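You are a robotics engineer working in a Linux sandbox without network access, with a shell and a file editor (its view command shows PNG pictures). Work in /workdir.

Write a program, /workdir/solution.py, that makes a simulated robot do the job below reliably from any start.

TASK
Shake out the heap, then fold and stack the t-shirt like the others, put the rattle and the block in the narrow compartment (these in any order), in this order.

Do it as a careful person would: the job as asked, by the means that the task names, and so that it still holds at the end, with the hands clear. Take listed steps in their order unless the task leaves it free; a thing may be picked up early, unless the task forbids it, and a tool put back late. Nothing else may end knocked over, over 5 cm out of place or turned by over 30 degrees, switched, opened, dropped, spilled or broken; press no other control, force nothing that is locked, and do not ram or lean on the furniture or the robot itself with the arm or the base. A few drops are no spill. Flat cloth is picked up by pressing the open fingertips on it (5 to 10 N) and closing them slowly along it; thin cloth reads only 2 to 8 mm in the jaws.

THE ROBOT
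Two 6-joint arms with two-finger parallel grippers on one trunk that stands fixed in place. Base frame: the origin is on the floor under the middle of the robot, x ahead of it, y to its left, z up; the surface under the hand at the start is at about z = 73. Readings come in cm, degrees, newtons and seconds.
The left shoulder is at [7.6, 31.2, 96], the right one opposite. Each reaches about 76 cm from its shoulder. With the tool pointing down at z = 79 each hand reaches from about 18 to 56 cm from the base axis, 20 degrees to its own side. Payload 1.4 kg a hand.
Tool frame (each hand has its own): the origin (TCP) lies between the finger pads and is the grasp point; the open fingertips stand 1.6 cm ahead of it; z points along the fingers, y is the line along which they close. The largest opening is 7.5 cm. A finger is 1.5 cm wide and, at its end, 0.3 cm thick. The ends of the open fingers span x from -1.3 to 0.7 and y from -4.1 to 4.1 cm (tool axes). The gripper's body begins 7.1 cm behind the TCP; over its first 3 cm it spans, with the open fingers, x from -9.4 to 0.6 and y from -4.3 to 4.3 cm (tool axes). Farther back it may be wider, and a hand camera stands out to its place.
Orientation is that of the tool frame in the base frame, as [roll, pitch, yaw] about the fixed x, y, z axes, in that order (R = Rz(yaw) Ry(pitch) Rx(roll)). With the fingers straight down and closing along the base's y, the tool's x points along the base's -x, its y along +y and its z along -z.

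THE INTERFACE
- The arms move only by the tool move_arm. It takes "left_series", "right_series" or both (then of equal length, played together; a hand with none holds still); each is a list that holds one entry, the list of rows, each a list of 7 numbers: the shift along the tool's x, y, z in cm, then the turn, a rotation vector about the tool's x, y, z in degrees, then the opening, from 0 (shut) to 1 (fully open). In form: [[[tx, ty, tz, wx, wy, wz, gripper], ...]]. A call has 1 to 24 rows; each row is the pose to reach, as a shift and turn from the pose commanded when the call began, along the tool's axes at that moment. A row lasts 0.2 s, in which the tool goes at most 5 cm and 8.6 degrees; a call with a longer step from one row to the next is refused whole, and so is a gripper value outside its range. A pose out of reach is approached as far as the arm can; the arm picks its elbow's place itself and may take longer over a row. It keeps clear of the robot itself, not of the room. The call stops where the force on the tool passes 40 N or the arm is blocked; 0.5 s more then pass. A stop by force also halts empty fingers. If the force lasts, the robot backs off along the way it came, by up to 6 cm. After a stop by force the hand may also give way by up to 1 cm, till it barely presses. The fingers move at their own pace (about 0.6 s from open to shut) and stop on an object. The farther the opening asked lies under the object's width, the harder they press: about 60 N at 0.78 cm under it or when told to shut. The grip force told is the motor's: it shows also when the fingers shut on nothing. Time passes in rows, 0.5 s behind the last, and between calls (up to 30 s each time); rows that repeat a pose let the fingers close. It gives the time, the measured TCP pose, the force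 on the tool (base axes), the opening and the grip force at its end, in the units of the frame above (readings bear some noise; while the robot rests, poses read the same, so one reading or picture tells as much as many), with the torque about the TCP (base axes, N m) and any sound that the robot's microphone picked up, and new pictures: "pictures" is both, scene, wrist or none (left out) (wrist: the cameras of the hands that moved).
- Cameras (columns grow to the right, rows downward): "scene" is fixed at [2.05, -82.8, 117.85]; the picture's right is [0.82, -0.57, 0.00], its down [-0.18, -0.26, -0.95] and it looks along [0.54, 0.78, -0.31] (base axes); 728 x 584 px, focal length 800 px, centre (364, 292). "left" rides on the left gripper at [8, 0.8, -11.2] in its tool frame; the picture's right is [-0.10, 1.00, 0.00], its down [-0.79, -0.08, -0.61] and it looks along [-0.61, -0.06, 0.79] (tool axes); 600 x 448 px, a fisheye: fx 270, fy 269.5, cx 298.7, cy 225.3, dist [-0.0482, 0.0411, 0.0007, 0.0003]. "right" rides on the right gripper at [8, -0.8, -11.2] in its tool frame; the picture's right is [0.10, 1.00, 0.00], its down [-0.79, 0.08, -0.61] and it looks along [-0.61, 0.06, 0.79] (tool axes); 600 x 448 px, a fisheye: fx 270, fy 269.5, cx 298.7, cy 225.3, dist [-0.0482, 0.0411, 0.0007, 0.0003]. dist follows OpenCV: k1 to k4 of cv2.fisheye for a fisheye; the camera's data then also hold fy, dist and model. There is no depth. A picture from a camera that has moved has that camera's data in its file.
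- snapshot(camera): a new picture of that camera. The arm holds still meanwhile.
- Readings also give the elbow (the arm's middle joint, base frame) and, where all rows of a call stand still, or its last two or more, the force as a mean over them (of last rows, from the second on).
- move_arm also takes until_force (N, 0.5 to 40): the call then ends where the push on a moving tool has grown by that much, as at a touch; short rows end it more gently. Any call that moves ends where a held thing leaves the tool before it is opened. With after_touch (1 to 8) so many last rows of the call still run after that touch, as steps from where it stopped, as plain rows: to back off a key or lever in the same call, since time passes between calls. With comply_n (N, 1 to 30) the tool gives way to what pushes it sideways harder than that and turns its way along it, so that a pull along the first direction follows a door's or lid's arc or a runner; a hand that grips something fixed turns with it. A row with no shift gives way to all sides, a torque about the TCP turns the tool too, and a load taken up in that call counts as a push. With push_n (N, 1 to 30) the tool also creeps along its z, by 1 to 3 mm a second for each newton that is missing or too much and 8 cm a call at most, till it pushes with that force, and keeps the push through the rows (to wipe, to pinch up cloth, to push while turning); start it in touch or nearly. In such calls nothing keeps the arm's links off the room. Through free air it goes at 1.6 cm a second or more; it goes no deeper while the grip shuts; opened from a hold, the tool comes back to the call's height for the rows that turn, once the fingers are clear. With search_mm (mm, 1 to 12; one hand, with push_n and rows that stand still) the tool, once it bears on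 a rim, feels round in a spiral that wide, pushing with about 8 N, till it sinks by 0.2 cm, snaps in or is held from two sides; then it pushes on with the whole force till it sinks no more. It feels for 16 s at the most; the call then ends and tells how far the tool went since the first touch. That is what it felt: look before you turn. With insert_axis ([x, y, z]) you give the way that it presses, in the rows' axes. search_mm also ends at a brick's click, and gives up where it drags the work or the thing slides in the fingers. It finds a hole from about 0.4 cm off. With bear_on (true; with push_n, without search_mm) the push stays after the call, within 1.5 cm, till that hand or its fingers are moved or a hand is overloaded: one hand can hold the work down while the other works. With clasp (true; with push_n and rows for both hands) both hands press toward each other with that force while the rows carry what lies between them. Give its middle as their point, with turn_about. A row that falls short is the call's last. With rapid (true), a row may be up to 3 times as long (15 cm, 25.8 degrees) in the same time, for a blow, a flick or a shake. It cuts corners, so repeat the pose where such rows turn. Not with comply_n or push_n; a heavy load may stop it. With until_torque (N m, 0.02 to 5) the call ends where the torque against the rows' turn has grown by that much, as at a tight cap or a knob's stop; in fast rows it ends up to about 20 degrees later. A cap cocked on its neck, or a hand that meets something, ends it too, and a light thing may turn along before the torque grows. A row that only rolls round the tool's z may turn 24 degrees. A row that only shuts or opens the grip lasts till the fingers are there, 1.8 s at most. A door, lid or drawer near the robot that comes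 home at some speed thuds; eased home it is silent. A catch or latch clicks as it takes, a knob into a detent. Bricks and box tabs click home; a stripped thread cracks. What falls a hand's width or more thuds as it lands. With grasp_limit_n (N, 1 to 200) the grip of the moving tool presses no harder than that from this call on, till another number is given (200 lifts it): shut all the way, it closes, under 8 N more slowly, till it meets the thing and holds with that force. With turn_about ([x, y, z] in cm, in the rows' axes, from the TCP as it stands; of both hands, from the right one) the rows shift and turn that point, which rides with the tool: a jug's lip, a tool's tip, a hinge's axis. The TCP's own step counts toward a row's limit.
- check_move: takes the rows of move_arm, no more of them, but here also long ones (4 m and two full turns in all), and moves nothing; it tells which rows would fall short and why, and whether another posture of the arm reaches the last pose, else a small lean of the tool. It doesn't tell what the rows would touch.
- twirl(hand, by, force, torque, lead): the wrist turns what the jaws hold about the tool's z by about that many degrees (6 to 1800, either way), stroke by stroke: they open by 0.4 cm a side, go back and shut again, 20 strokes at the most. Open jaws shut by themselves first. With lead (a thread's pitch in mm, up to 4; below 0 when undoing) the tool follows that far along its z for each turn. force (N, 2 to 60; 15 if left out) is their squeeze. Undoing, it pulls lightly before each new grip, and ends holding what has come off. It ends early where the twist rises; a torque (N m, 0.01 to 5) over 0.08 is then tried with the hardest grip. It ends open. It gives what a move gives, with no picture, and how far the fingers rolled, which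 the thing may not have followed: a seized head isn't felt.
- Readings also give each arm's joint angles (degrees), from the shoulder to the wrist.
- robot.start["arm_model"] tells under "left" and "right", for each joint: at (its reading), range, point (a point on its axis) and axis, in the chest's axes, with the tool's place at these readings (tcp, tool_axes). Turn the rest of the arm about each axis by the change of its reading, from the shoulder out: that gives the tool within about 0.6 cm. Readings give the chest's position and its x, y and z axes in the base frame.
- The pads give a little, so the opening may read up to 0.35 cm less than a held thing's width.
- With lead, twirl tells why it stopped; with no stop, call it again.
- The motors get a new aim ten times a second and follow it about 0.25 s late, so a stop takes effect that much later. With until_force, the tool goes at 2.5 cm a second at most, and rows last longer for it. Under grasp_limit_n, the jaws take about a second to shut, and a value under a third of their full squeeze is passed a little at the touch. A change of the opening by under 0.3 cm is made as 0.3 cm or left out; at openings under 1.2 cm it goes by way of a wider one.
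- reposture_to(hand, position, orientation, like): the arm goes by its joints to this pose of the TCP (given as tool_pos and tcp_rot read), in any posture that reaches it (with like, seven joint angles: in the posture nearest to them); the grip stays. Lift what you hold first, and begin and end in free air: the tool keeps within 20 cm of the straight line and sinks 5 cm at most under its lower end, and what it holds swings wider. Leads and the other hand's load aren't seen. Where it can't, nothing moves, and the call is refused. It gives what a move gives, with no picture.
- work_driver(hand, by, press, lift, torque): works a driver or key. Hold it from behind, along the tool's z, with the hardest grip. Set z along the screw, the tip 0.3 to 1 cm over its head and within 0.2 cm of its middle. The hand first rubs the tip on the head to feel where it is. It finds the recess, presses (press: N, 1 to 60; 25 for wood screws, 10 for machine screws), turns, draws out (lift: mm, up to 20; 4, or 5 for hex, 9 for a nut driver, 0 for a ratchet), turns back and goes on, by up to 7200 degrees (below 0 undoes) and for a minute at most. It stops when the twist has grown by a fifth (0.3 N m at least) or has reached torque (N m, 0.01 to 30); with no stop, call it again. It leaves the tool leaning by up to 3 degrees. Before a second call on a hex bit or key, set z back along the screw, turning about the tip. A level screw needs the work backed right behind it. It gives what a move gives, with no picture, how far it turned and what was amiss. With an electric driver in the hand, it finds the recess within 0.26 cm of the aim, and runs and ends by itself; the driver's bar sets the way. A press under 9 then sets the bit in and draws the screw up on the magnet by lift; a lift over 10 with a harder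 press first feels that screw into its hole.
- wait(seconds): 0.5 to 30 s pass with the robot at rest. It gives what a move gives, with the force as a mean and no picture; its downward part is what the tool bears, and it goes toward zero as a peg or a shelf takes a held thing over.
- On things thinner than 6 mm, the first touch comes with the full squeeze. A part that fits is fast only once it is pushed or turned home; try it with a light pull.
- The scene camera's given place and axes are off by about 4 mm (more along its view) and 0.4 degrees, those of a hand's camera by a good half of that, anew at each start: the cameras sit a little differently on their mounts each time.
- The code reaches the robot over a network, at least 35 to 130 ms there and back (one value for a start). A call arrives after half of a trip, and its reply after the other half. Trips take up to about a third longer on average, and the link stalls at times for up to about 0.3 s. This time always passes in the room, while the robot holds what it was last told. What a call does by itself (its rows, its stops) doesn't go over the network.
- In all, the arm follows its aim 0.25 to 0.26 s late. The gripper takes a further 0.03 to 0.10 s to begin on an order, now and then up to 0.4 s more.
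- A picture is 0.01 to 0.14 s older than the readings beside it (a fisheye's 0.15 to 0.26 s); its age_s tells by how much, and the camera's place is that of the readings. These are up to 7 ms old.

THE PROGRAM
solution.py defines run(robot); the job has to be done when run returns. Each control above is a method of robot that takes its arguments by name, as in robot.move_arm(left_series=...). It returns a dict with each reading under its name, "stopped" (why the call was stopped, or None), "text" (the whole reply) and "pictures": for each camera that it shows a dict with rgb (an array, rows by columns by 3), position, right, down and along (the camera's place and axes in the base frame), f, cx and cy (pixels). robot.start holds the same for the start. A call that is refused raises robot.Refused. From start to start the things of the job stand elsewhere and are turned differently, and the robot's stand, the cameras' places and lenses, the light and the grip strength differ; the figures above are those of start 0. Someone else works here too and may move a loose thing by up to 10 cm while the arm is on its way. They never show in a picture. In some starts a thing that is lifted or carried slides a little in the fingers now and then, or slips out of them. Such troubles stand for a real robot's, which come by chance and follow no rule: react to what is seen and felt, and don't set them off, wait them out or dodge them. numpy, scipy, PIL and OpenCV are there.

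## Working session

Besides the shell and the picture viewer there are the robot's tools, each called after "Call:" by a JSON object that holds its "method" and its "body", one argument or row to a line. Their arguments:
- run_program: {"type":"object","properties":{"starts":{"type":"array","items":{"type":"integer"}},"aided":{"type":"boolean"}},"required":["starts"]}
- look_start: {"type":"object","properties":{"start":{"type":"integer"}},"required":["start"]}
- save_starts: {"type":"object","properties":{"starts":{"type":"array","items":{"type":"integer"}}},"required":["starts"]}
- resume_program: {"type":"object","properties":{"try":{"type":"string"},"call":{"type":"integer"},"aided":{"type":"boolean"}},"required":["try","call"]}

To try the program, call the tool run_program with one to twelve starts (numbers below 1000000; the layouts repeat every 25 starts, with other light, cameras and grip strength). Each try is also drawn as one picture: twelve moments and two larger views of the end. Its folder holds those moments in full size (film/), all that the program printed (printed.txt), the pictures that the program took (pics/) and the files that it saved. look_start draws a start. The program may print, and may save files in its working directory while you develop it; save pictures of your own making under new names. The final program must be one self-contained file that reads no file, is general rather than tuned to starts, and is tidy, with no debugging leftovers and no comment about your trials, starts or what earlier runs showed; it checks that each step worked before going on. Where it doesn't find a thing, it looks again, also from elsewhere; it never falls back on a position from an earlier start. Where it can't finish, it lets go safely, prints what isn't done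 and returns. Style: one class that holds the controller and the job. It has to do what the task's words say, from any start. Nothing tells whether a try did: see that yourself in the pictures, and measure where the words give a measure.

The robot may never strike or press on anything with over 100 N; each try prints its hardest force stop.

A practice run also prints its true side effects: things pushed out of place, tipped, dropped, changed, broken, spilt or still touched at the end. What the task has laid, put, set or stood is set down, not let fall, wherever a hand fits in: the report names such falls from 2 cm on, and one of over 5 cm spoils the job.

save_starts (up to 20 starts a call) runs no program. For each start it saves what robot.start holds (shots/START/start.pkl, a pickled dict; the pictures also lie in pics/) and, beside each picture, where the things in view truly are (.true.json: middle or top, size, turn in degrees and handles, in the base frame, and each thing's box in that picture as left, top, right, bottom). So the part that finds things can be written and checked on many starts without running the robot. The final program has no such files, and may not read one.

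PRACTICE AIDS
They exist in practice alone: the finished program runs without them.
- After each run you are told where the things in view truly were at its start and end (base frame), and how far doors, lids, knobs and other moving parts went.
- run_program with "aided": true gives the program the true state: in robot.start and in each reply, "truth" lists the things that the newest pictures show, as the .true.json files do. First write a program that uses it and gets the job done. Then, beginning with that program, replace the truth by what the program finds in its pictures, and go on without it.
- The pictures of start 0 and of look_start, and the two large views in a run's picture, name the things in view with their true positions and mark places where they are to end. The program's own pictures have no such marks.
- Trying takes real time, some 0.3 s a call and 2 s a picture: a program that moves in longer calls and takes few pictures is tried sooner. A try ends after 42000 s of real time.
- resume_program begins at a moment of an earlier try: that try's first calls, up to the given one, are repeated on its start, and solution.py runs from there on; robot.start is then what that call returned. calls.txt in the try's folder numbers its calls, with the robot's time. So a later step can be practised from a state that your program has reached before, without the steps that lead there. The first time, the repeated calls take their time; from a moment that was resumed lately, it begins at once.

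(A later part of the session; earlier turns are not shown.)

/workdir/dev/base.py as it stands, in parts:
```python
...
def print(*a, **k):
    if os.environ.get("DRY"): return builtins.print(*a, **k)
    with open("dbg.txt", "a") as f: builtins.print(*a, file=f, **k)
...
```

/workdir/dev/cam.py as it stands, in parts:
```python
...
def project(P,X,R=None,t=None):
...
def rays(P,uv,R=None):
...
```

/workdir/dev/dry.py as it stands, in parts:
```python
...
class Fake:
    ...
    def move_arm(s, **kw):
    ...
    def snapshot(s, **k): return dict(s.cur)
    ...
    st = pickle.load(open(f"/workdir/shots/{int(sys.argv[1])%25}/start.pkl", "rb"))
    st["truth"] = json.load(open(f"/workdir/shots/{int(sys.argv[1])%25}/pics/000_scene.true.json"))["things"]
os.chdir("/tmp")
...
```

View /tmp/v.png

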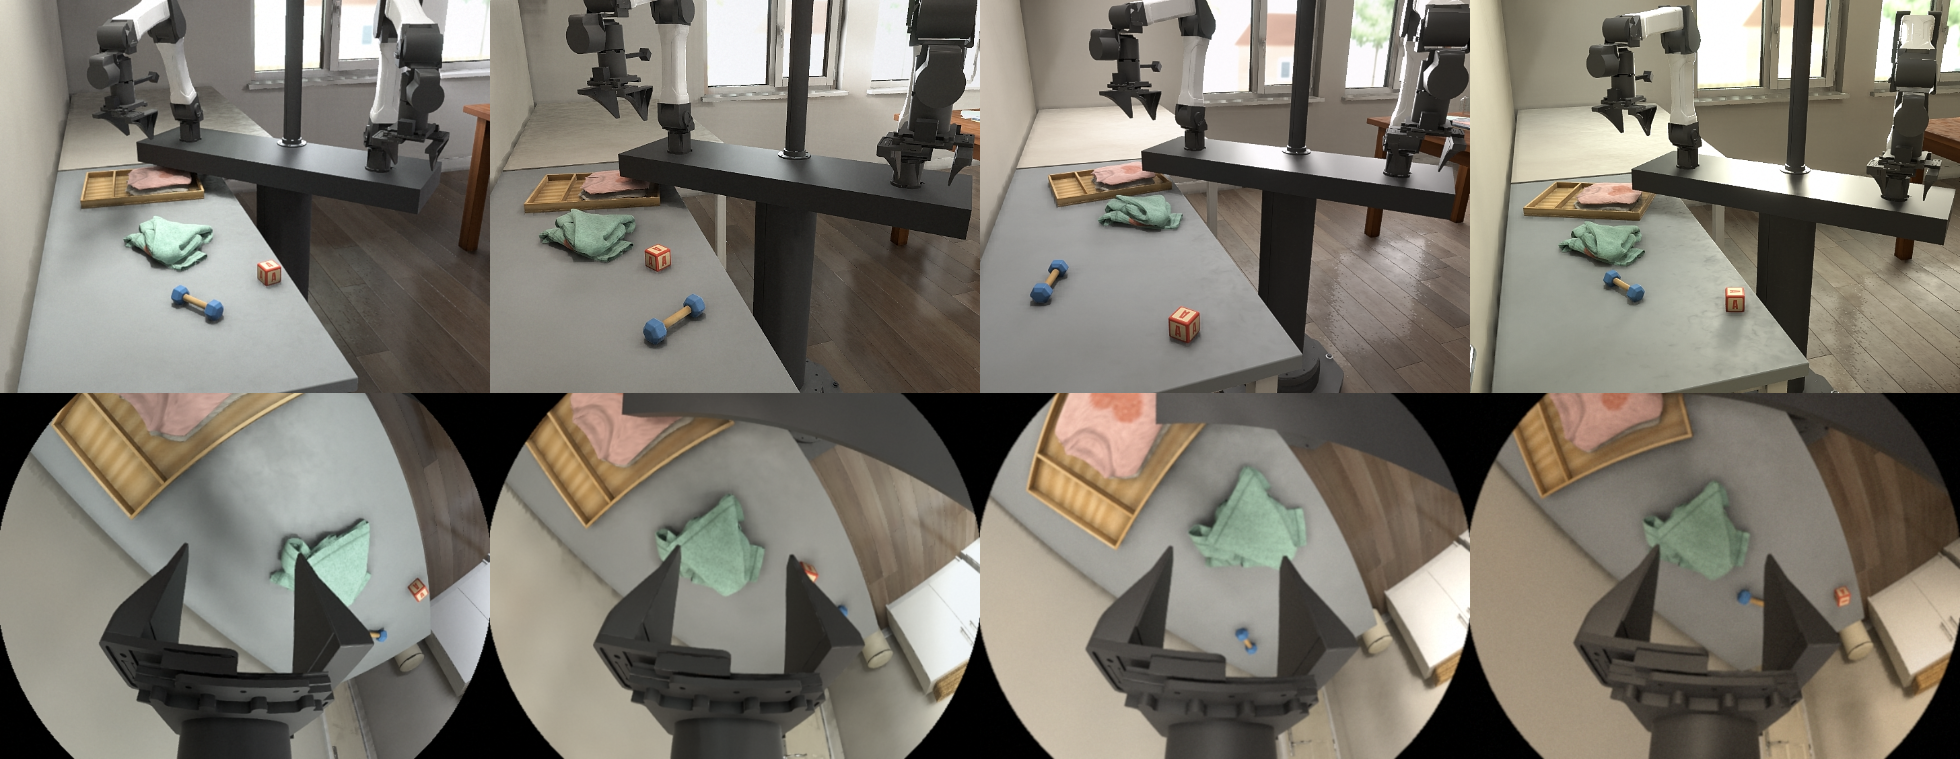

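```bash
cd /workdir && cat > /tmp/a.py <<'E'
import sys,pickle,cv2,numpy as np
sys.path.insert(0,'/workdir/dev')
from lay import *
def tri(obs):
    A=np.zeros((3,3));b=np.zeros(3)
    for s,c,uv in obs:
        P=pickle.load(open(f'/workdir/shots/{s}/start.pkl','rb'))['pictures'][c]
        k=728/490 if c=='scene' else 600/490
        d=rays(P,np.array(uv)*k);M=np.eye(3)-np.outer(d,d);A+=M;b+=M@P['position']
    return np.linalg.solve(A,b)
print(tri([(6,'scene',(130,154)),(6,'right',(133,21)),(4,'scene',(162,150)),(4,'right',(177,29)),(9,'scene',(138,141))]))
ims=[]
for s in (9,6,0,2):
    P=pickle.load(open(f'/workdir/shots/{s}/start.pkl','rb'))['pictures']['scene'];im=P['rgb'].copy()
    for x in (-8,16):
        for y in (-40,40):
            for z in (84,89):
                u=project(P,[x,y,z]);cv2.circle(im,(int(u[0]),int(u[1])),2,(255,0,0),-1)
    ims.append(im)
cv2.imwrite('/tmp/v.png',np.vstack([np.hstack(ims[:2]),np.hstack(ims[2:])])[...,::-1])
E
python /tmp/a.py
```

```text
[ 16.15419986 -43.04601317  86.13453533]
```

View /tmp/v.png

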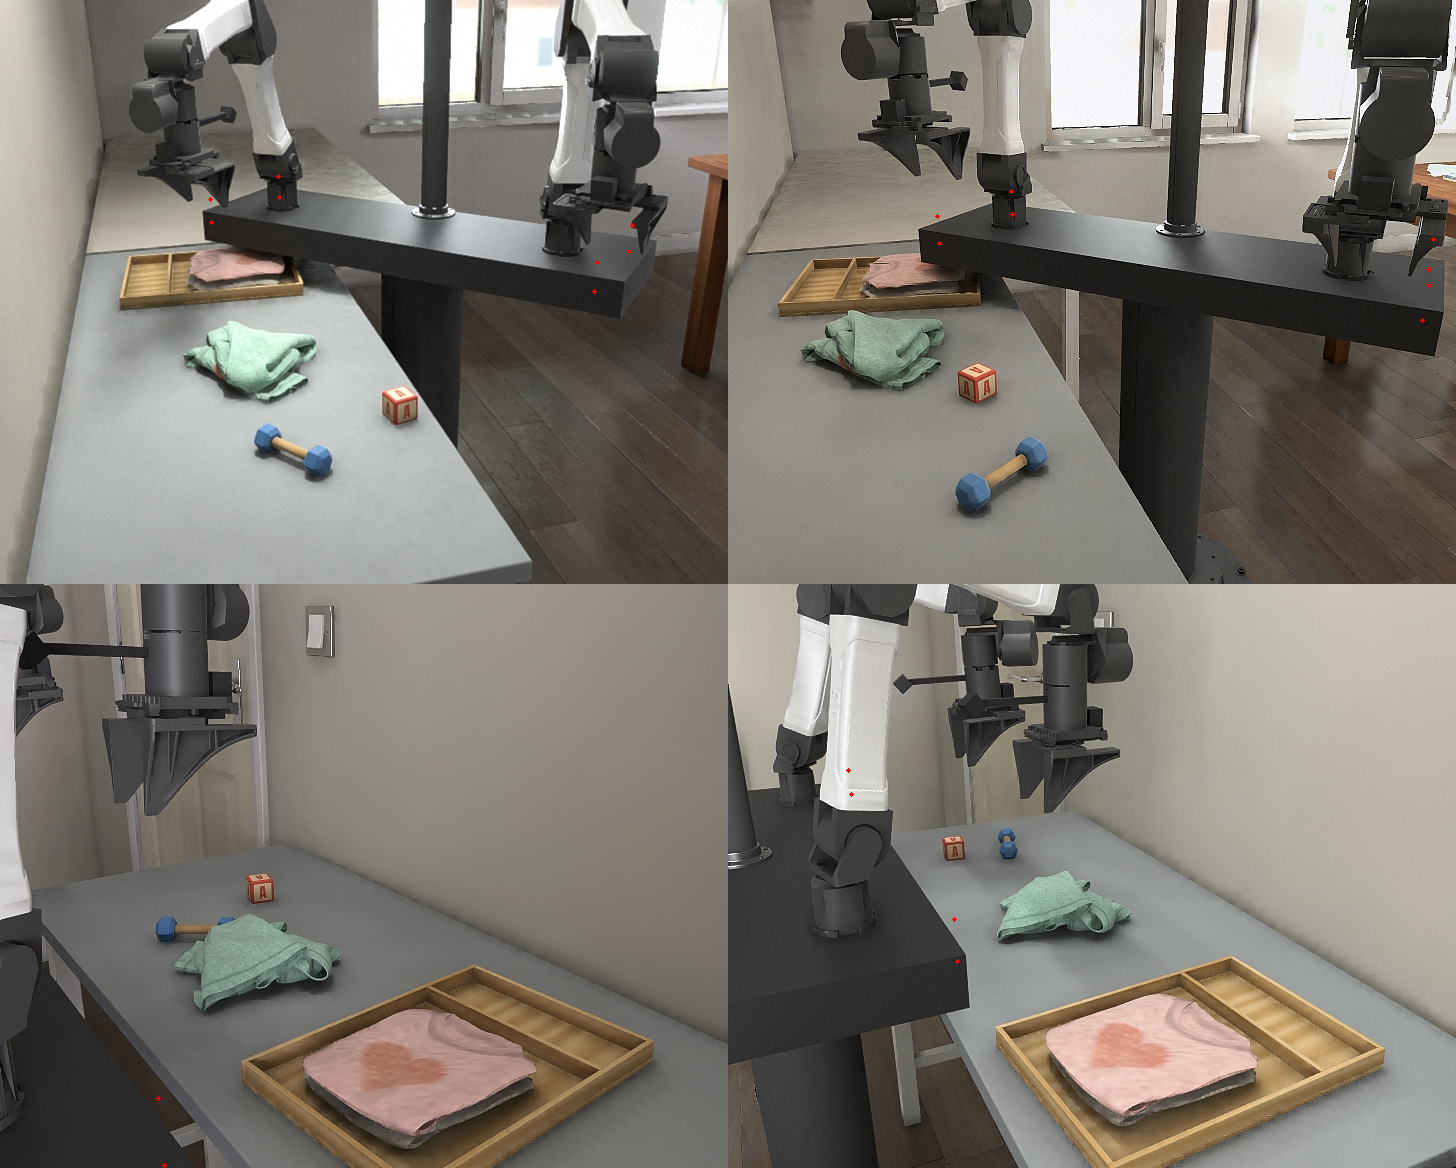

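```bash
cd /workdir/dev && cp base.py base_old.py && cat > base.py <<'E'
import time, pickle, os, builtins, traceback
def print(*a, **k):
    if os.environ.get("DRY"): return builtins.print(*a, **k)
    with open("dbg.txt", "a") as f: builtins.print(*a, file=f, **k)
START = int(os.environ.get("DRY") or (os.getcwd().split("start") + ["0"])[1].split("_")[0].split("/")[0])
import cv2
import numpy as np
from scipy.spatial.transform import Rotation as Rot
np.set_printoptions(suppress=True, precision=1, linewidth=200, legacy="1.25")

HANDS = ("left", "right")
SIDE = {"left": 1.0, "right": -1.0}
OTHER = {"left": "right", "right": "left"}
DOWN = np.diag([-1.0, 1.0, -1.0])
Z = np.array([0, 0, 1.0])
TABLE = 73.0
def rz(a): return Rot.from_euler("z", a, degrees=True).as_matrix()
def ry(a): return Rot.from_euler("y", a, degrees=True).as_matrix()
def rx(a): return Rot.from_euler("x", a, degrees=True).as_matrix()
def about(axis, a): return Rot.from_rotvec(unit(axis) * a, degrees=True).as_matrix()
def tool(yaw=0.0, lean=0.0, spin=0.0): return rz(yaw) @ ry(-lean) @ rz(spin) @ DOWN
def ang(v): return np.degrees(np.arctan2(v[1], v[0]))
def unit(v): return np.array(v) / np.linalg.norm(v)
def flat(v): return np.array([v[0], v[1], 0.0])
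def at(v, z): return np.array([v[0], v[1], z], float)
def way(a): return rz(a)[:, 0]
def wrap(a): return (a + 180) % 360 - 180

Q_LO = np.array([-145.0, -85, 5, -85, -84, -115]); Q_HI = np.array([145.0, 115, 170, 85, 84, 115])
WRIST = np.array([-4.4, 0, -16.63])
def root(h): return np.array([6.0, 30.0 * SIDE[h], 96.0])
def heading(h, p): return ang(np.asarray(p) - root(h))
def fk(h, q):
    A = rz(q[0]); p = root(h) + A @ [2.0, 0, 0]
    A = A @ ry(q[1]); p = p + A @ [0, 0, 26.4]
    A = A @ ry(q[2] - 90); p = p + A @ [24.5, 0, 6.0]
    A = A @ ry(q[3] - 90); p = p + A @ [0, 0, -7.4]
    R = A @ rx(q[4]) @ rz(q[5]) @ DOWN
    return p - R @ WRIST, R
def ik(h, p, R):
    """Vectorised over R (n,3,3): joint angles and whether they are allowed."""
    w = p + R @ WRIST - root(h)
    yaw = np.arctan2(w[:, 1], w[:, 0]); c, s = np.cos(yaw)[:, None], np.sin(yaw)[:, None]
    M = R @ DOWN; out, side, up = c * M[:, 0] + s * M[:, 1], c * M[:, 1] - s * M[:, 0], M[:, 2]
    pitch = np.arctan2(out[:, 2], up[:, 2]); roll = np.arcsin(np.clip(-side[:, 2], -1, 1)); spin = np.arctan2(side[:, 0], side[:, 1])
    r = np.hypot(w[:, 0], w[:, 1]) - 2 + 7.4 * np.sin(pitch); z = w[:, 2] + 7.4 * np.cos(pitch)
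    a, b = 26.4, np.hypot(24.5, 6.0)
    c = (r * r + z * z - a * a - b * b) / (2 * a * b); bend = np.arccos(np.clip(c, -1, 1))
    q2 = np.arctan2(r, z) - np.arctan2(b * np.sin(bend), a + b * np.cos(bend)); q3 = bend + np.arctan2(6.0, 24.5)
    q = np.degrees(np.stack([yaw, q2, q3, pitch - q2 - q3 + np.pi, roll, spin], 1)); q[:, 3] = wrap(q[:, 3])
    return q, (np.abs(c) < 0.975) & np.all((q >= Q_LO) & (q <= Q_HI), 1) & (np.hypot(w[:, 0], w[:, 1]) > 11)
BALLS = np.array([[-8.4, 2.5, -7.3, 1.3], [-8.4, -2.5, -7.3, 1.3], [-4.4, 3.2, -9, 2.2], [-4.4, -3.2, -9, 2.2], [-4.4, 0, -12.5, 3.2], [-4.4, 0, -17, 3.5], [8.5, 0, -11.8, 1.5]])
def balls(h, p, R, q):
    yaw, q2, pitch = np.radians(q[:, 0]), np.radians(q[:, 1]), np.radians(q[:, 1] + q[:, 2] + q[:, 3] - 180)
    out = np.stack([np.cos(yaw), np.sin(yaw), 0 * yaw], 1); sp, cp = np.sin(pitch)[:, None], np.cos(pitch)[:, None]
    wrist = p + R @ WRIST; joint = wrist + 7.4 * (sp * out + cp * Z); motor = wrist + 5.3 * (cp * out - sp * Z)
    elbow = root(h) + out * (2 + 26.4 * np.sin(q2)[:, None]) + 26.4 * np.cos(q2)[:, None] * Z
    C = np.concatenate([(np.atleast_2d(p)[:, :, None] + R @ BALLS[:, :3].T).transpose(0, 2, 1), np.stack([motor, joint, (2 * joint + elbow) / 3, (joint + 2 * elbow) / 3, elbow], 1)], 1)
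    return C, np.r_[BALLS[:, 3], 3.7, 4.5, 5, 5, 5]
TRIES = np.array([[s, r, -l] for l in range(-30, 121, 5) for r in range(-45, 46, 15) for s in range(-90, 91, 10)], float)
TRIES = Rot.from_euler("zxy", TRIES, degrees=True).as_matrix()

class Base:
    def __init__(self, robot):
        self.robot = robot
        self.now = robot.start
        self.cmd = {h: self.pose(h) for h in HANDS}
        self.grip = {h: self.now[h + "_grip_width"] / 7.5 if self.now[h + "_grip_force"] < 5 else 0.0 for h in HANDS}
        self.grip = {h: min(1.0, g) for h, g in self.grip.items()}
        self.log = []; self.t0 = time.time()
        self.wall = (np.array([1.0, 0, 0]), 200.0)
        self.rec("start", self.now)

    def rec(self, tag, r):
        self.log.append(dict(tag=tag, r=r, cmd=dict(self.cmd), t=time.time() - self.t0))
        print(len(self.log) - 1, tag, "wall %.1f" % (time.time() - self.t0), "clock", r.get("clock"), "stop", r.get("stopped"))

    def save(self): pickle.dump(self.log, open("log.pkl", "wb"))

    def pose(self, h):
        return (np.array(self.now[h + "_tool_pos"], float), Rot.from_euler("xyz", self.now[h + "_tcp_rot"], degrees=True).as_matrix())

    def room(self, h, p, R):
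        q, ok = ik(h, p, R); C, r = balls(h, p, R, q)
        beam = np.linalg.norm(np.maximum(np.abs(C - [4, 0, 83]) - [12, 43, 3], 0), axis=2)
        gap = np.minimum(np.minimum(self.wall[1] - 1.5 - C @ self.wall[0], beam - 2), C[..., 2] - TABLE - .5) - r
        return q, np.where(ok, gap.min(1), -99)

    def play(self, paths, tag="move", **kw):
        n = len(next(iter(paths.values())))
        pics = kw.pop("pictures", None)
        for a in range(0, n, 24):
            args = dict(kw)
            for h, path in paths.items():
                p0, R0 = self.cmd[h]
                args[h + "_series"] = [[[*map(float, R0.T @ (p - p0)), *map(float, Rot.from_matrix(R0.T @ R).as_rotvec(degrees=True)), float(g)] for p, R, g in path[a:a + 24]]]
            if pics and a + 24 >= n: args["pictures"] = pics
            self.now = self.robot.move_arm(**args)
            for h, path in paths.items():
                p, R, g = path[a:a + 24][-1]
                self.cmd[h] = (p, R); self.grip[h] = g
                if self.now["stopped"] or any("out of reach" in k for k in self.now): self.cmd[h] = self.pose(h)
            known = ("_tool_pos", "_tcp_rot", "force", "torque", "_grip_width", "joint angles", "_elbow", "chest", "joints allow", "stopped", "text", "clock", "truth", "pictures", "stops so far")
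            self.rec(tag, self.now)
            for k, v in self.now.items():
                if not any(x in k for x in known): print("   !!", k, v)
            for h in paths:
                p, R = self.pose(h)
                print("   ", h, p, "err", p - self.cmd[h][0], Rot.from_matrix(R @ self.cmd[h][1].T).as_rotvec(degrees=True), "F", self.now[h + "_force"], "w", self.now[h + "_grip_width"], self.now[h + "_grip_force"], ik(h, p, R[None])[0][0].round())
            if self.now["stopped"]: break
        return self.now

    def joints(self, h):
        p, R = self.cmd[h]
        return np.clip(ik(h, p, R[None])[0][0], Q_LO, Q_HI)

    def postures(self, h, way):
        """Joint angles along (position, wanted orientation) points: near what is wanted, smooth and clear of the room."""
        last, total, trail = self.joints(h)[None], np.zeros(1), []
        for i, (p, R) in enumerate(way):
            A = rz(heading(h, p)); Rs = A @ TRIES @ (A.T @ R)
            q, gap = self.room(h, p, Rs)
            cost = (3 - np.einsum("nij,ij->n", Rs, R)) * (30 if i == len(way) - 1 else 1) + np.minimum(gap, 0) ** 2 * 30
            best = np.argsort(cost)[:250]
            if gap[best[0]] < -.5: print("   IK/room", h, p, gap[best[0]])
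            q = q[best]; moves = total[None] + 4 * (np.radians(q[:, None] - last[None]) ** 2).sum(2)
            trail.append((q, moves.argmin(1))); last, total = q, moves.min(1) + cost[best]
        k, out = total.argmin(), []
        for q, before in reversed(trail): out.append(q[k]); k = before[k]
        return out[::-1]

    def drive(self, Q, grip=None, step=4.5, hold=0, **kw):
        turn = 8.2; paths = {h: [] for h in Q}; Q = {h: [self.joints(h)] + list(Q[h]) for h in Q}
        G = {h: self.grip[h] if grip is None else grip[h] if isinstance(grip, dict) else grip for h in Q}
        m = len(next(iter(Q.values())))
        ts = np.linspace(0, m - 1, (m - 1) * 12 + 1)
        def poses(h, ts): return [fk(h, [np.interp(t, range(m), c) for c in np.array(Q[h]).T]) for t in ts]
        need = 1e-6
        for h in Q:
            P = poses(h, ts); P[0] = self.cmd[h]
            need = np.maximum(need, [max(np.linalg.norm(a[0] - b[0]) / step, np.degrees(Rot.from_matrix(a[1] @ b[1].T).magnitude()) / turn) for a, b in zip(P, P[1:])])
        s = np.r_[0, np.cumsum(need)]; ts = np.interp(np.linspace(0, s[-1], int(np.ceil(s[-1])) + 1)[1:], s, ts)
        for h in Q:
            paths[h] = [(p, R, G[h]) for p, R in poses(h, ts)]; paths[h] += paths[h][-1:] * hold
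        return self.play(paths, **kw)

    def trace(self, ways, tag="trace", **kw):
        """ways: list of {hand: (p, R wanted)}; straight lines between."""
        dense = {h: [] for h in ways[0]}; last = {h: self.cmd[h] for h in dense}
        for way in ways:
            n = max(int(np.ceil(max(np.linalg.norm(way[h][0] - last[h][0]) / 7, np.degrees(Rot.from_matrix(way[h][1] @ last[h][1].T).magnitude()) / 25, .1))) for h in way)
            for h, (p, R) in way.items():
                p0, R0 = last[h]; w = Rot.from_matrix(R @ R0.T).as_rotvec()
                dense[h] += [(p0 + (p - p0) * t, Rot.from_rotvec(w * t).as_matrix() @ R0) for t in np.arange(1, n + 1) / n]; last[h] = (np.array(p), R)
        return self.drive({h: self.postures(h, dense[h]) for h in dense}, tag=tag, **kw)

    def swing(self, goals, tag="swing", **kw):
        return self.drive({h: self.postures(h, [goals[h]]) for h in goals}, tag=tag, **kw)

    def shift(self, D, step=4.0, hold=0, grip=None, tag="shift", **kw):
        n = max(1, *[int(np.ceil(np.linalg.norm(d) / step)) for d in D.values()])
        return self.play({h: [(self.cmd[h][0] + d * min(k / n, 1), self.cmd[h][1], self.grip[h] if grip is None else grip) for k in range(1, n + hold + 1)] for h, d in D.items()}, tag=tag, **kw)

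    def jaws(self, hands, g, **kw): return self.shift({h: 0 * Z for h in hands}, grip=g, tag="jaws", **kw)

    def snap(self, cam, tag="snap"):
        r = self.robot.snapshot(camera=cam); self.rec(tag, r); return r

    def thing(self, name, key=lambda t: 0):
        for e in reversed(self.log):
            T = [t for t in (e["r"].get("truth") or []) if name in t["name"]]
            if T: return max(T, key=key)
    def shirt(self): return self.thing("green")
    def show(self):
        s = self.shirt(); print("    shirt", s["own_corners"], "neck", s["neck"], "open", s["lies_open"], "top", s["top_z"], s["corners"])

    def stance(self, h, p, across, lean=10, slack=25, low=-30, high=42):
        """Orientation with level jaws closing along the azimuth `across` that reaches p."""
        G = np.array([(across + s + d, l, abs(d)) for s in (90, -90) for d in range(-slack, slack + 1, 5) for l in range(low, high + 1, 2)], float)
        Rs = Rot.from_euler("yz", np.c_[-G[:, 1], G[:, 0]], degrees=True).as_matrix() @ DOWN
        (q, a), (_, b) = self.room(h, p, Rs), self.room(h, p + 6 * Z, Rs)
        gap = np.where(ik(h, p - 2 * Z, Rs)[1], np.minimum(a, b), -99)
        cost = np.abs(G[:, 1] - lean) + 3 * G[:, 2] + .1 * np.abs(q[:, 5]) - 100 * np.minimum(gap, 0)
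        k = cost.argmin()
        if gap[k] < 0: print("   IK/room stance", h, p, gap[k])
        return Rs[k]

    def pinch(self, P, R, G, pictures=None, force=8.0, up=6):
        """P: where the fingertips meet the table."""
        T = {h: at(P[h], TABLE + .2) - R[h] @ [-0.3, 0, 1.6] for h in P}
        self.swing({h: (T[h] + up * Z, R[h]) for h in P}, grip=G, tag="above")
        deep = {h: min(2.2, force / 12 * (np.linalg.norm(flat(T[h] - root(h))) / 33) ** 1.6) for h in P}
        self.play({h: [(T[h] + z * Z, R[h], self.grip[h]) for z in (up / 2, 1.5, .8, .4, 0, -.4, -deep[h] * .7, -deep[h])] for h in P}, pictures=pictures, tag="down")
        self.jaws(P, 0, pictures=pictures)

    def shake(self, hands, d, n=2):
        self.play({h: [(self.cmd[h][0] + d * k, self.cmd[h][1], 0) for k in [1, -1] * n + [0]] for h in hands}, rapid=True, tag="shake")

    def pair(self, c, z, w, phi, R):
        return {h: (at(c, z) + rz(phi) @ [0, SIDE[h] * w / 2, 0], R[h]) for h in HANDS}

    def gap(self): return np.linalg.norm(self.pose("left")[0] - self.pose("right")[0])

    def eye(self, h, eye, target):
        for dz in range(0, -24, -2):
            e = eye + dz * Z; d = np.array(target) - e
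            R = tool(ang(d), np.degrees(np.arctan2(np.hypot(d[0], d[1]), -d[2]))) @ ry(8); p = e - R @ [8, 0, -11.2]
            if self.room(h, p, R[None])[1][0] > 0: break
        return p, R

    def view(self, c, hands=HANDS, pictures="wrist", y=27):
        self.swing({h: self.eye(h, np.array([26, SIDE[h] * y + c[1], 118.0]), at(c, TABLE)) for h in hands}, grip=1.0, hold=1, pictures=pictures, tag="view"); self.show()

def run(robot):
    b = Base(robot)
    try: job(b)
    except Exception: print(traceback.format_exc()); builtins.print("EXC", traceback.format_exc()[-200:])
    finally: b.save()
E
cat > e5.py <<'E'

def open_by_cuffs(b, y0, x0):
    s = b.shirt(); c = flat(s["centre"]); a = ang(np.array(s["neck"]) - c) + 23
    s3 = c + rz(a) @ [-7.2, 6.8, 75]; s2 = c + rz(a) @ [4.0, -9.3, 75]
    b.pinch(dict(left=s3, right=s2), dict(left=b.stance("left", s3, a + 130, 0), right=tool(a + 85, 30)), dict(left=.45, right=.6), force=5, up=7)
    R = dict(left=tool(10, 10), right=tool(60, 10)); H = dict(left=tool(-20, 65, 30), right=tool(5, 65, 55))
    P = lambda x, z, w, R=R: b.pair([x0 + x, y0], z, w, 0, R)
    b.trace([P(0, 95, 26), P(0, 110, 38, H)])
    for w in (42, 44, 46):
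        b.trace([P(0, 110, w, H)]); print("gap", w, b.gap())
        if b.gap() < w - 1.2: break
    w = b.gap()
    b.shake(HANDS, way(0) * 4)
    b.trace([P(17, 104, w)], hold=2)
    b.trace([P(12, 93, w), P(-4, 78, w), P(-13, 75.6, w)], step=3)
    b.jaws(HANDS, .5)
    b.trace([P(-13, 78, w + 5), P(-13, 86, w + 6)])
    b.view([x0, y0])

def open_by_hem(b, y0, x0):
    C = np.array(b.shirt()["own_corners"]); L, R_ = (C[0], C[1]) if C[0][1] > C[1][1] else (C[1], C[0])
    if os.environ.get("DRY"): L, R_ = at([x0 + 13, y0 + 14.5], 73), at([x0 + 13, y0 - 14.5], 73)
    e = unit(flat(L - R_)); n = np.array([e[1], -e[0], 0])
    P = dict(left=at(L - e * 1.0 - n * 1.3, 75), right=at(R_ + e * 1.0 - n * 1.3, 75))
    R = {h: b.stance(h, P[h], ang(e)) for h in HANDS}
    b.pinch(P, R, .5, pictures="wrist")
    P = lambda x, z, w, R=R: b.pair([x0 + x, y0], z, w, 0, R)
    H = {h: tool(-SIDE[h] * 20, 75, SIDE[h] * 20) for h in HANDS}
    b.trace([P(3, 92, 26), P(-8, 115, 26, H)])
    b.shake(HANDS, way(0) * 4)
    b.trace([P(-22, 113, 27, H)], hold=3, pictures="scene"); print("gap", b.gap())
    w = min(27, b.gap() + .3)
    b.trace([P(-18, 103, w), P(4, 81, w), P(13, 75.6, w)], step=3)
    b.jaws(HANDS, .4)
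    b.trace([P(13, 78, w + 3), P(10, 86, w + 6)])
    b.view([x0 - 5, y0], pictures="both")

def fold(b, h, p0, p1, across, height, tilt, g=.5, z1=76.2):
    p0, p1 = at(p0, 75), at(p1, z1); u = unit(flat(p1 - p0))
    R = b.stance(h, p0, across)
    b.pinch({h: p0}, {h: R}, g, pictures="wrist")
    p0 = at(b.cmd[h][0], 75.3)
    b.trace([{h: (p0 + (p1 - p0) * (1 - np.cos(t)) / 2 + height * np.sin(t) * Z, about(np.cross(Z, u), tilt * t / np.pi) @ R)} for t in np.linspace(0, np.pi, 9)[1:]], step=2.5)
    b.snap(OTHER[h], "held")
    b.jaws([h], .3)
    p, R = b.cmd[h]
    b.trace([{h: (p - R[:, 2] * 4, R)}, {h: (p - R[:, 2] * 4 + 7 * Z, R)}], step=3, pictures="wrist"); b.show()

def side_fold(b, h, k, F):
    o, a, e = F; s = SIDE[h]
    def now():
        C = np.array(b.shirt()["own_corners"])
        if os.environ.get("DRY"): return o + e * s * 14.5, o + e * s * 21.7 + a * 30
        return (C[0], C[3]) if h == "left" else (C[1], C[2])
    tilt = (45, 20)[k // 2 % 2]
    def hem(): fold(b, h, now()[0] - e * s * .8 + a * 3, o + a * 3 + e * s * 2.2, ang(e), 4.5, tilt)
    def cuff(): fold(b, h, now()[1] - e * s * 2.2 - a * 2.8, o + a * 27 - e * s * 2.6, ang(e), 8.5, tilt)
    for f in ((hem, cuff), (cuff, hem))[k % 2]: f()
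    b.view(o + a * 19, [h], pictures="both")

def half_fold(b, k, F):
    o, a, e = F; kind = k // 4 % 3
    if kind == 0: P = dict(right=o + a * 2); G = .95; d = a * 32
    if kind == 1: P = {h: o + a * 2 + e * SIDE[h] * 7.3 for h in HANDS}; G = .6; d = a * 32
    if kind == 2: P = {h: o + a * 34 + e * SIDE[h] * 8 for h in HANDS}; G = .6; d = -a * 32
    P = {h: at(p, 75) for h, p in P.items()}
    R = {h: b.stance(h, P[h], ang(e)) for h in P}
    b.pinch(P, R, G, pictures="wrist")
    p0 = {h: at(b.cmd[h][0], 75.3) for h in P}; u = unit(d)
    R1 = {h: tool(ang(-a), 40 if kind < 2 else 0) for h in P}
    b.trace([{h: (p0[h] + d * (1 - np.cos(t)) / 2 + (11 * np.sin(t) + .5 * t) * Z, R[h] if t < 1 else R1[h]) for h in P} for t in np.linspace(0, np.pi, 9)[1:]], step=3, pictures="both")
    b.jaws(P, .4)
    b.trace([{h: (b.cmd[h][0] + u * 2 + Z * z + (len(P) - 1) * SIDE[h] * e * z, b.cmd[h][1]) for h in P} for z in (3, 12)])
    b.view(o + a * 19, P, pictures="both")
    return kind

def carry(b, k, F, kind):
    o, a, e = F; h = "right"; s = b.shirt(); C = np.array(s["corners"])
    out = a if kind == 2 else -a
    m = C[np.argsort(C @ out)[2:]].mean(0)
    if os.environ.get("DRY"): m = o + a * 19
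    p = at(m - out * 1.3, 75); R = b.stance(h, p, ang(a), 6)
    b.pinch({h: p}, {h: R}, .9, pictures="wrist", up=8)
    b.trace([{h: (at(p - out * 4, 87), R)}, {h: (at(p - out * 9, 101), R)}], step=3, hold=2, pictures="both"); b.show()
    b.snap("left", "hang")
    pile = b.thing("folded", lambda t: t["centre"][2]); c = flat(pile["centre"]); f = way(pile["yaw"] + 90)
    R = tool(ang(f) + 90, 6); T = lambda t: about(np.cross(f, Z), t) @ R
    b.trace([{h: (at(c + f * 11, 101), T(10))}], step=3, hold=3, pictures="scene"); b.show()
    b.trace([{h: (at(c + f * 9, 95), T(15))}, {h: (at(c - f * 2, 85), T(45))}, {h: (at(c - f * 9.3, 80.5), T(70))}], step=2.5, pictures="both"); b.show()
    b.jaws([h], .35)
    p, R = b.cmd[h]
    b.trace([{h: (p - R[:, 2] * 5, R)}, {h: (p - R[:, 2] * 5 + 10 * Z, R)}], step=3)
    b.swing({h: b.eye(h, at(c - f * 14, 108), at(c, 78))}, grip=1.0, hold=1, pictures="both"); b.show(); print(pile)

def job(b):
    k = START // 25
    y0, x0 = -6, 47; b.wall = (way(0), 71)
    b.swing(dict(right=b.eye("right", np.array([30, -35, 112.0]), [45, -45, 73])), pictures="wrist")
    open_by_cuffs(b, y0, x0)
    open_by_hem(b, y0, x0)
    s = b.shirt(); C = np.array(s["own_corners"]); o = flat(C[:2].mean(0)); a = unit(flat(s["neck"]) - o)
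    if os.environ.get("DRY"): o, a = flat([x0 + 14, y0]), way(180)
    F = (o, a, np.cross(a, Z))
    side_fold(b, "left", k, F); side_fold(b, "right", k, F)
    carry(b, k, F, half_fold(b, k, F))
E
python - <<'E'
import re
s=open('dry.py').read()
s=s.replace('''    st["truth"] = json.load(open(f"/workdir/shots/{int(sys.argv[1])%25}/pics/000_scene.true.json"))["things"]''','''    st["truth"] = sum((json.load(open(f"/workdir/shots/{int(sys.argv[1])%25}/pics/000_{c}.true.json"))["things"] for c in ("scene", "left", "right")), [])
    if not any("folded" in t["name"] for t in st["truth"]): st["truth"].append(dict(name="folded", centre=[43, -48, 76], yaw=-90))''')
open('dry.py','w').write(s)
E
cat base.py e5.py > ../solution.py; for s in 22 122 222; do ( time python dry.py $s ) > /tmp/o.txt 2>&1; grep -E "IK|Error|real|line" /tmp/o.txt | cut -c1-150 | head -20; grep clock /tmp/o.txt | tail -1; done; python - <<'E'
import pickle
L=pickle.load(open('/workdir/runs/008_start47/log.pkl','rb'))
print([t for t in L[-1]['r']['truth'] if 'green' not in t['name']])
E
```

```text
  File "/workdir/solution.py", line 216, in run
  File "/workdir/solution.py", line 317, in job
  File "/workdir/solution.py", line 223, in open_by_cuffs
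  File "/workdir/solution.py", line 193, in pinch
  File "/workdir/solution.py", line 98, in play
  File "/workdir/dev/dry.py", line 18, in move_arm
AssertionError: step
AssertionError: step
real	0m1.059s
2 above wall 0.0 clock 5.2 stop None
  File "/workdir/solution.py", line 216, in run
  File "/workdir/solution.py", line 317, in job
  File "/workdir/solution.py", line 223, in open_by_cuffs
  File "/workdir/solution.py", line 193, in pinch
  File "/workdir/solution.py", line 98, in play
  File "/workdir/dev/dry.py", line 18, in move_arm
AssertionError: step
AssertionError: step
real	0m0.792s
2 above wall 0.1 clock 5.2 stop None
  File "/workdir/solution.py", line 216, in run
  File "/workdir/solution.py", line 317, in job
  File "/workdir/solution.py", line 223, in open_by_cuffs
  File "/workdir/solution.py", line 193, in pinch
  File "/workdir/solution.py", line 98, in play
  File "/workdir/dev/dry.py", line 18, in move_arm
AssertionError: step
AssertionError: step
real	0m0.709s
2 above wall 0.1 clock 5.2 stop None
[{'name': 'rattle', 'centre': [40.7, 39.3, 74.6], 'size': [11.4, 3.8, 3.3], 'yaw': -101.0, 'tilt': 0, 'foot_top_z': [73.0, 76.3]}, {'name': 'narrow compartment', 'top': [65.1, -43.8, 73.6], 'size': [23.4, 7.7], 'yaw': -87.0}, {'name': 'block', 'centre': [38.9, 22.0, 74.9], 'size': [3.8, 3.8, 3.8], 'yaw': -47.0, 'tilt': 0, 'foot_top_z': [73.0, 76.8]}]
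```

```bash
cd /workdir/dev && python - <<'E'
s=open('base.py').read()
s=s.replace('''cost = (3 - np.einsum("nij,ij->n", Rs, R)) * (30 if i == len(way) - 1 else 1) + np.minimum(gap, 0) ** 2 * 30''','''off = 3 - np.einsum("nij,ij->n", Rs, R)
            cost = off + np.minimum(gap, 0) ** 2 * 100
            if i == len(way) - 1: cost += 20 * off + 20 * (off > 1e-6)''')
open('base.py','w').write(s)
s=open('e5.py').read()
s=s.replace('''pile = b.thing("folded", lambda t: t["centre"][2]); c = flat(pile["centre"]); f = way(pile["yaw"] + 90)''','''pile = b.thing("compartment"); f = way(pile["yaw"] + 90); c = flat(pile["top"]) - 17.8 * f''')
s=s.replace('print(pile)','print(c, f, b.thing("folded", lambda t: t["centre"][2]))')
open('e5.py','w').write(s)
E
cat base.py e5.py > ../solution.py; for s in 22 122 222; do ( time python dry.py $s ) > /tmp/o.txt 2>&1; grep -E -A1 "IK|Error|real|line" /tmp/o.txt | cut -c1-150 | head -30; grep clock /tmp/o.txt | tail -1; done
```

```text
real	0m3.135s
user	0m2.643s
71 swing wall 2.4 clock 128.8 stop None
real	0m2.924s
user	0m2.663s
71 swing wall 2.4 clock 129.0 stop None
real	0m3.140s
user	0m2.788s
71 swing wall 2.4 clock 128.0 stop None
```

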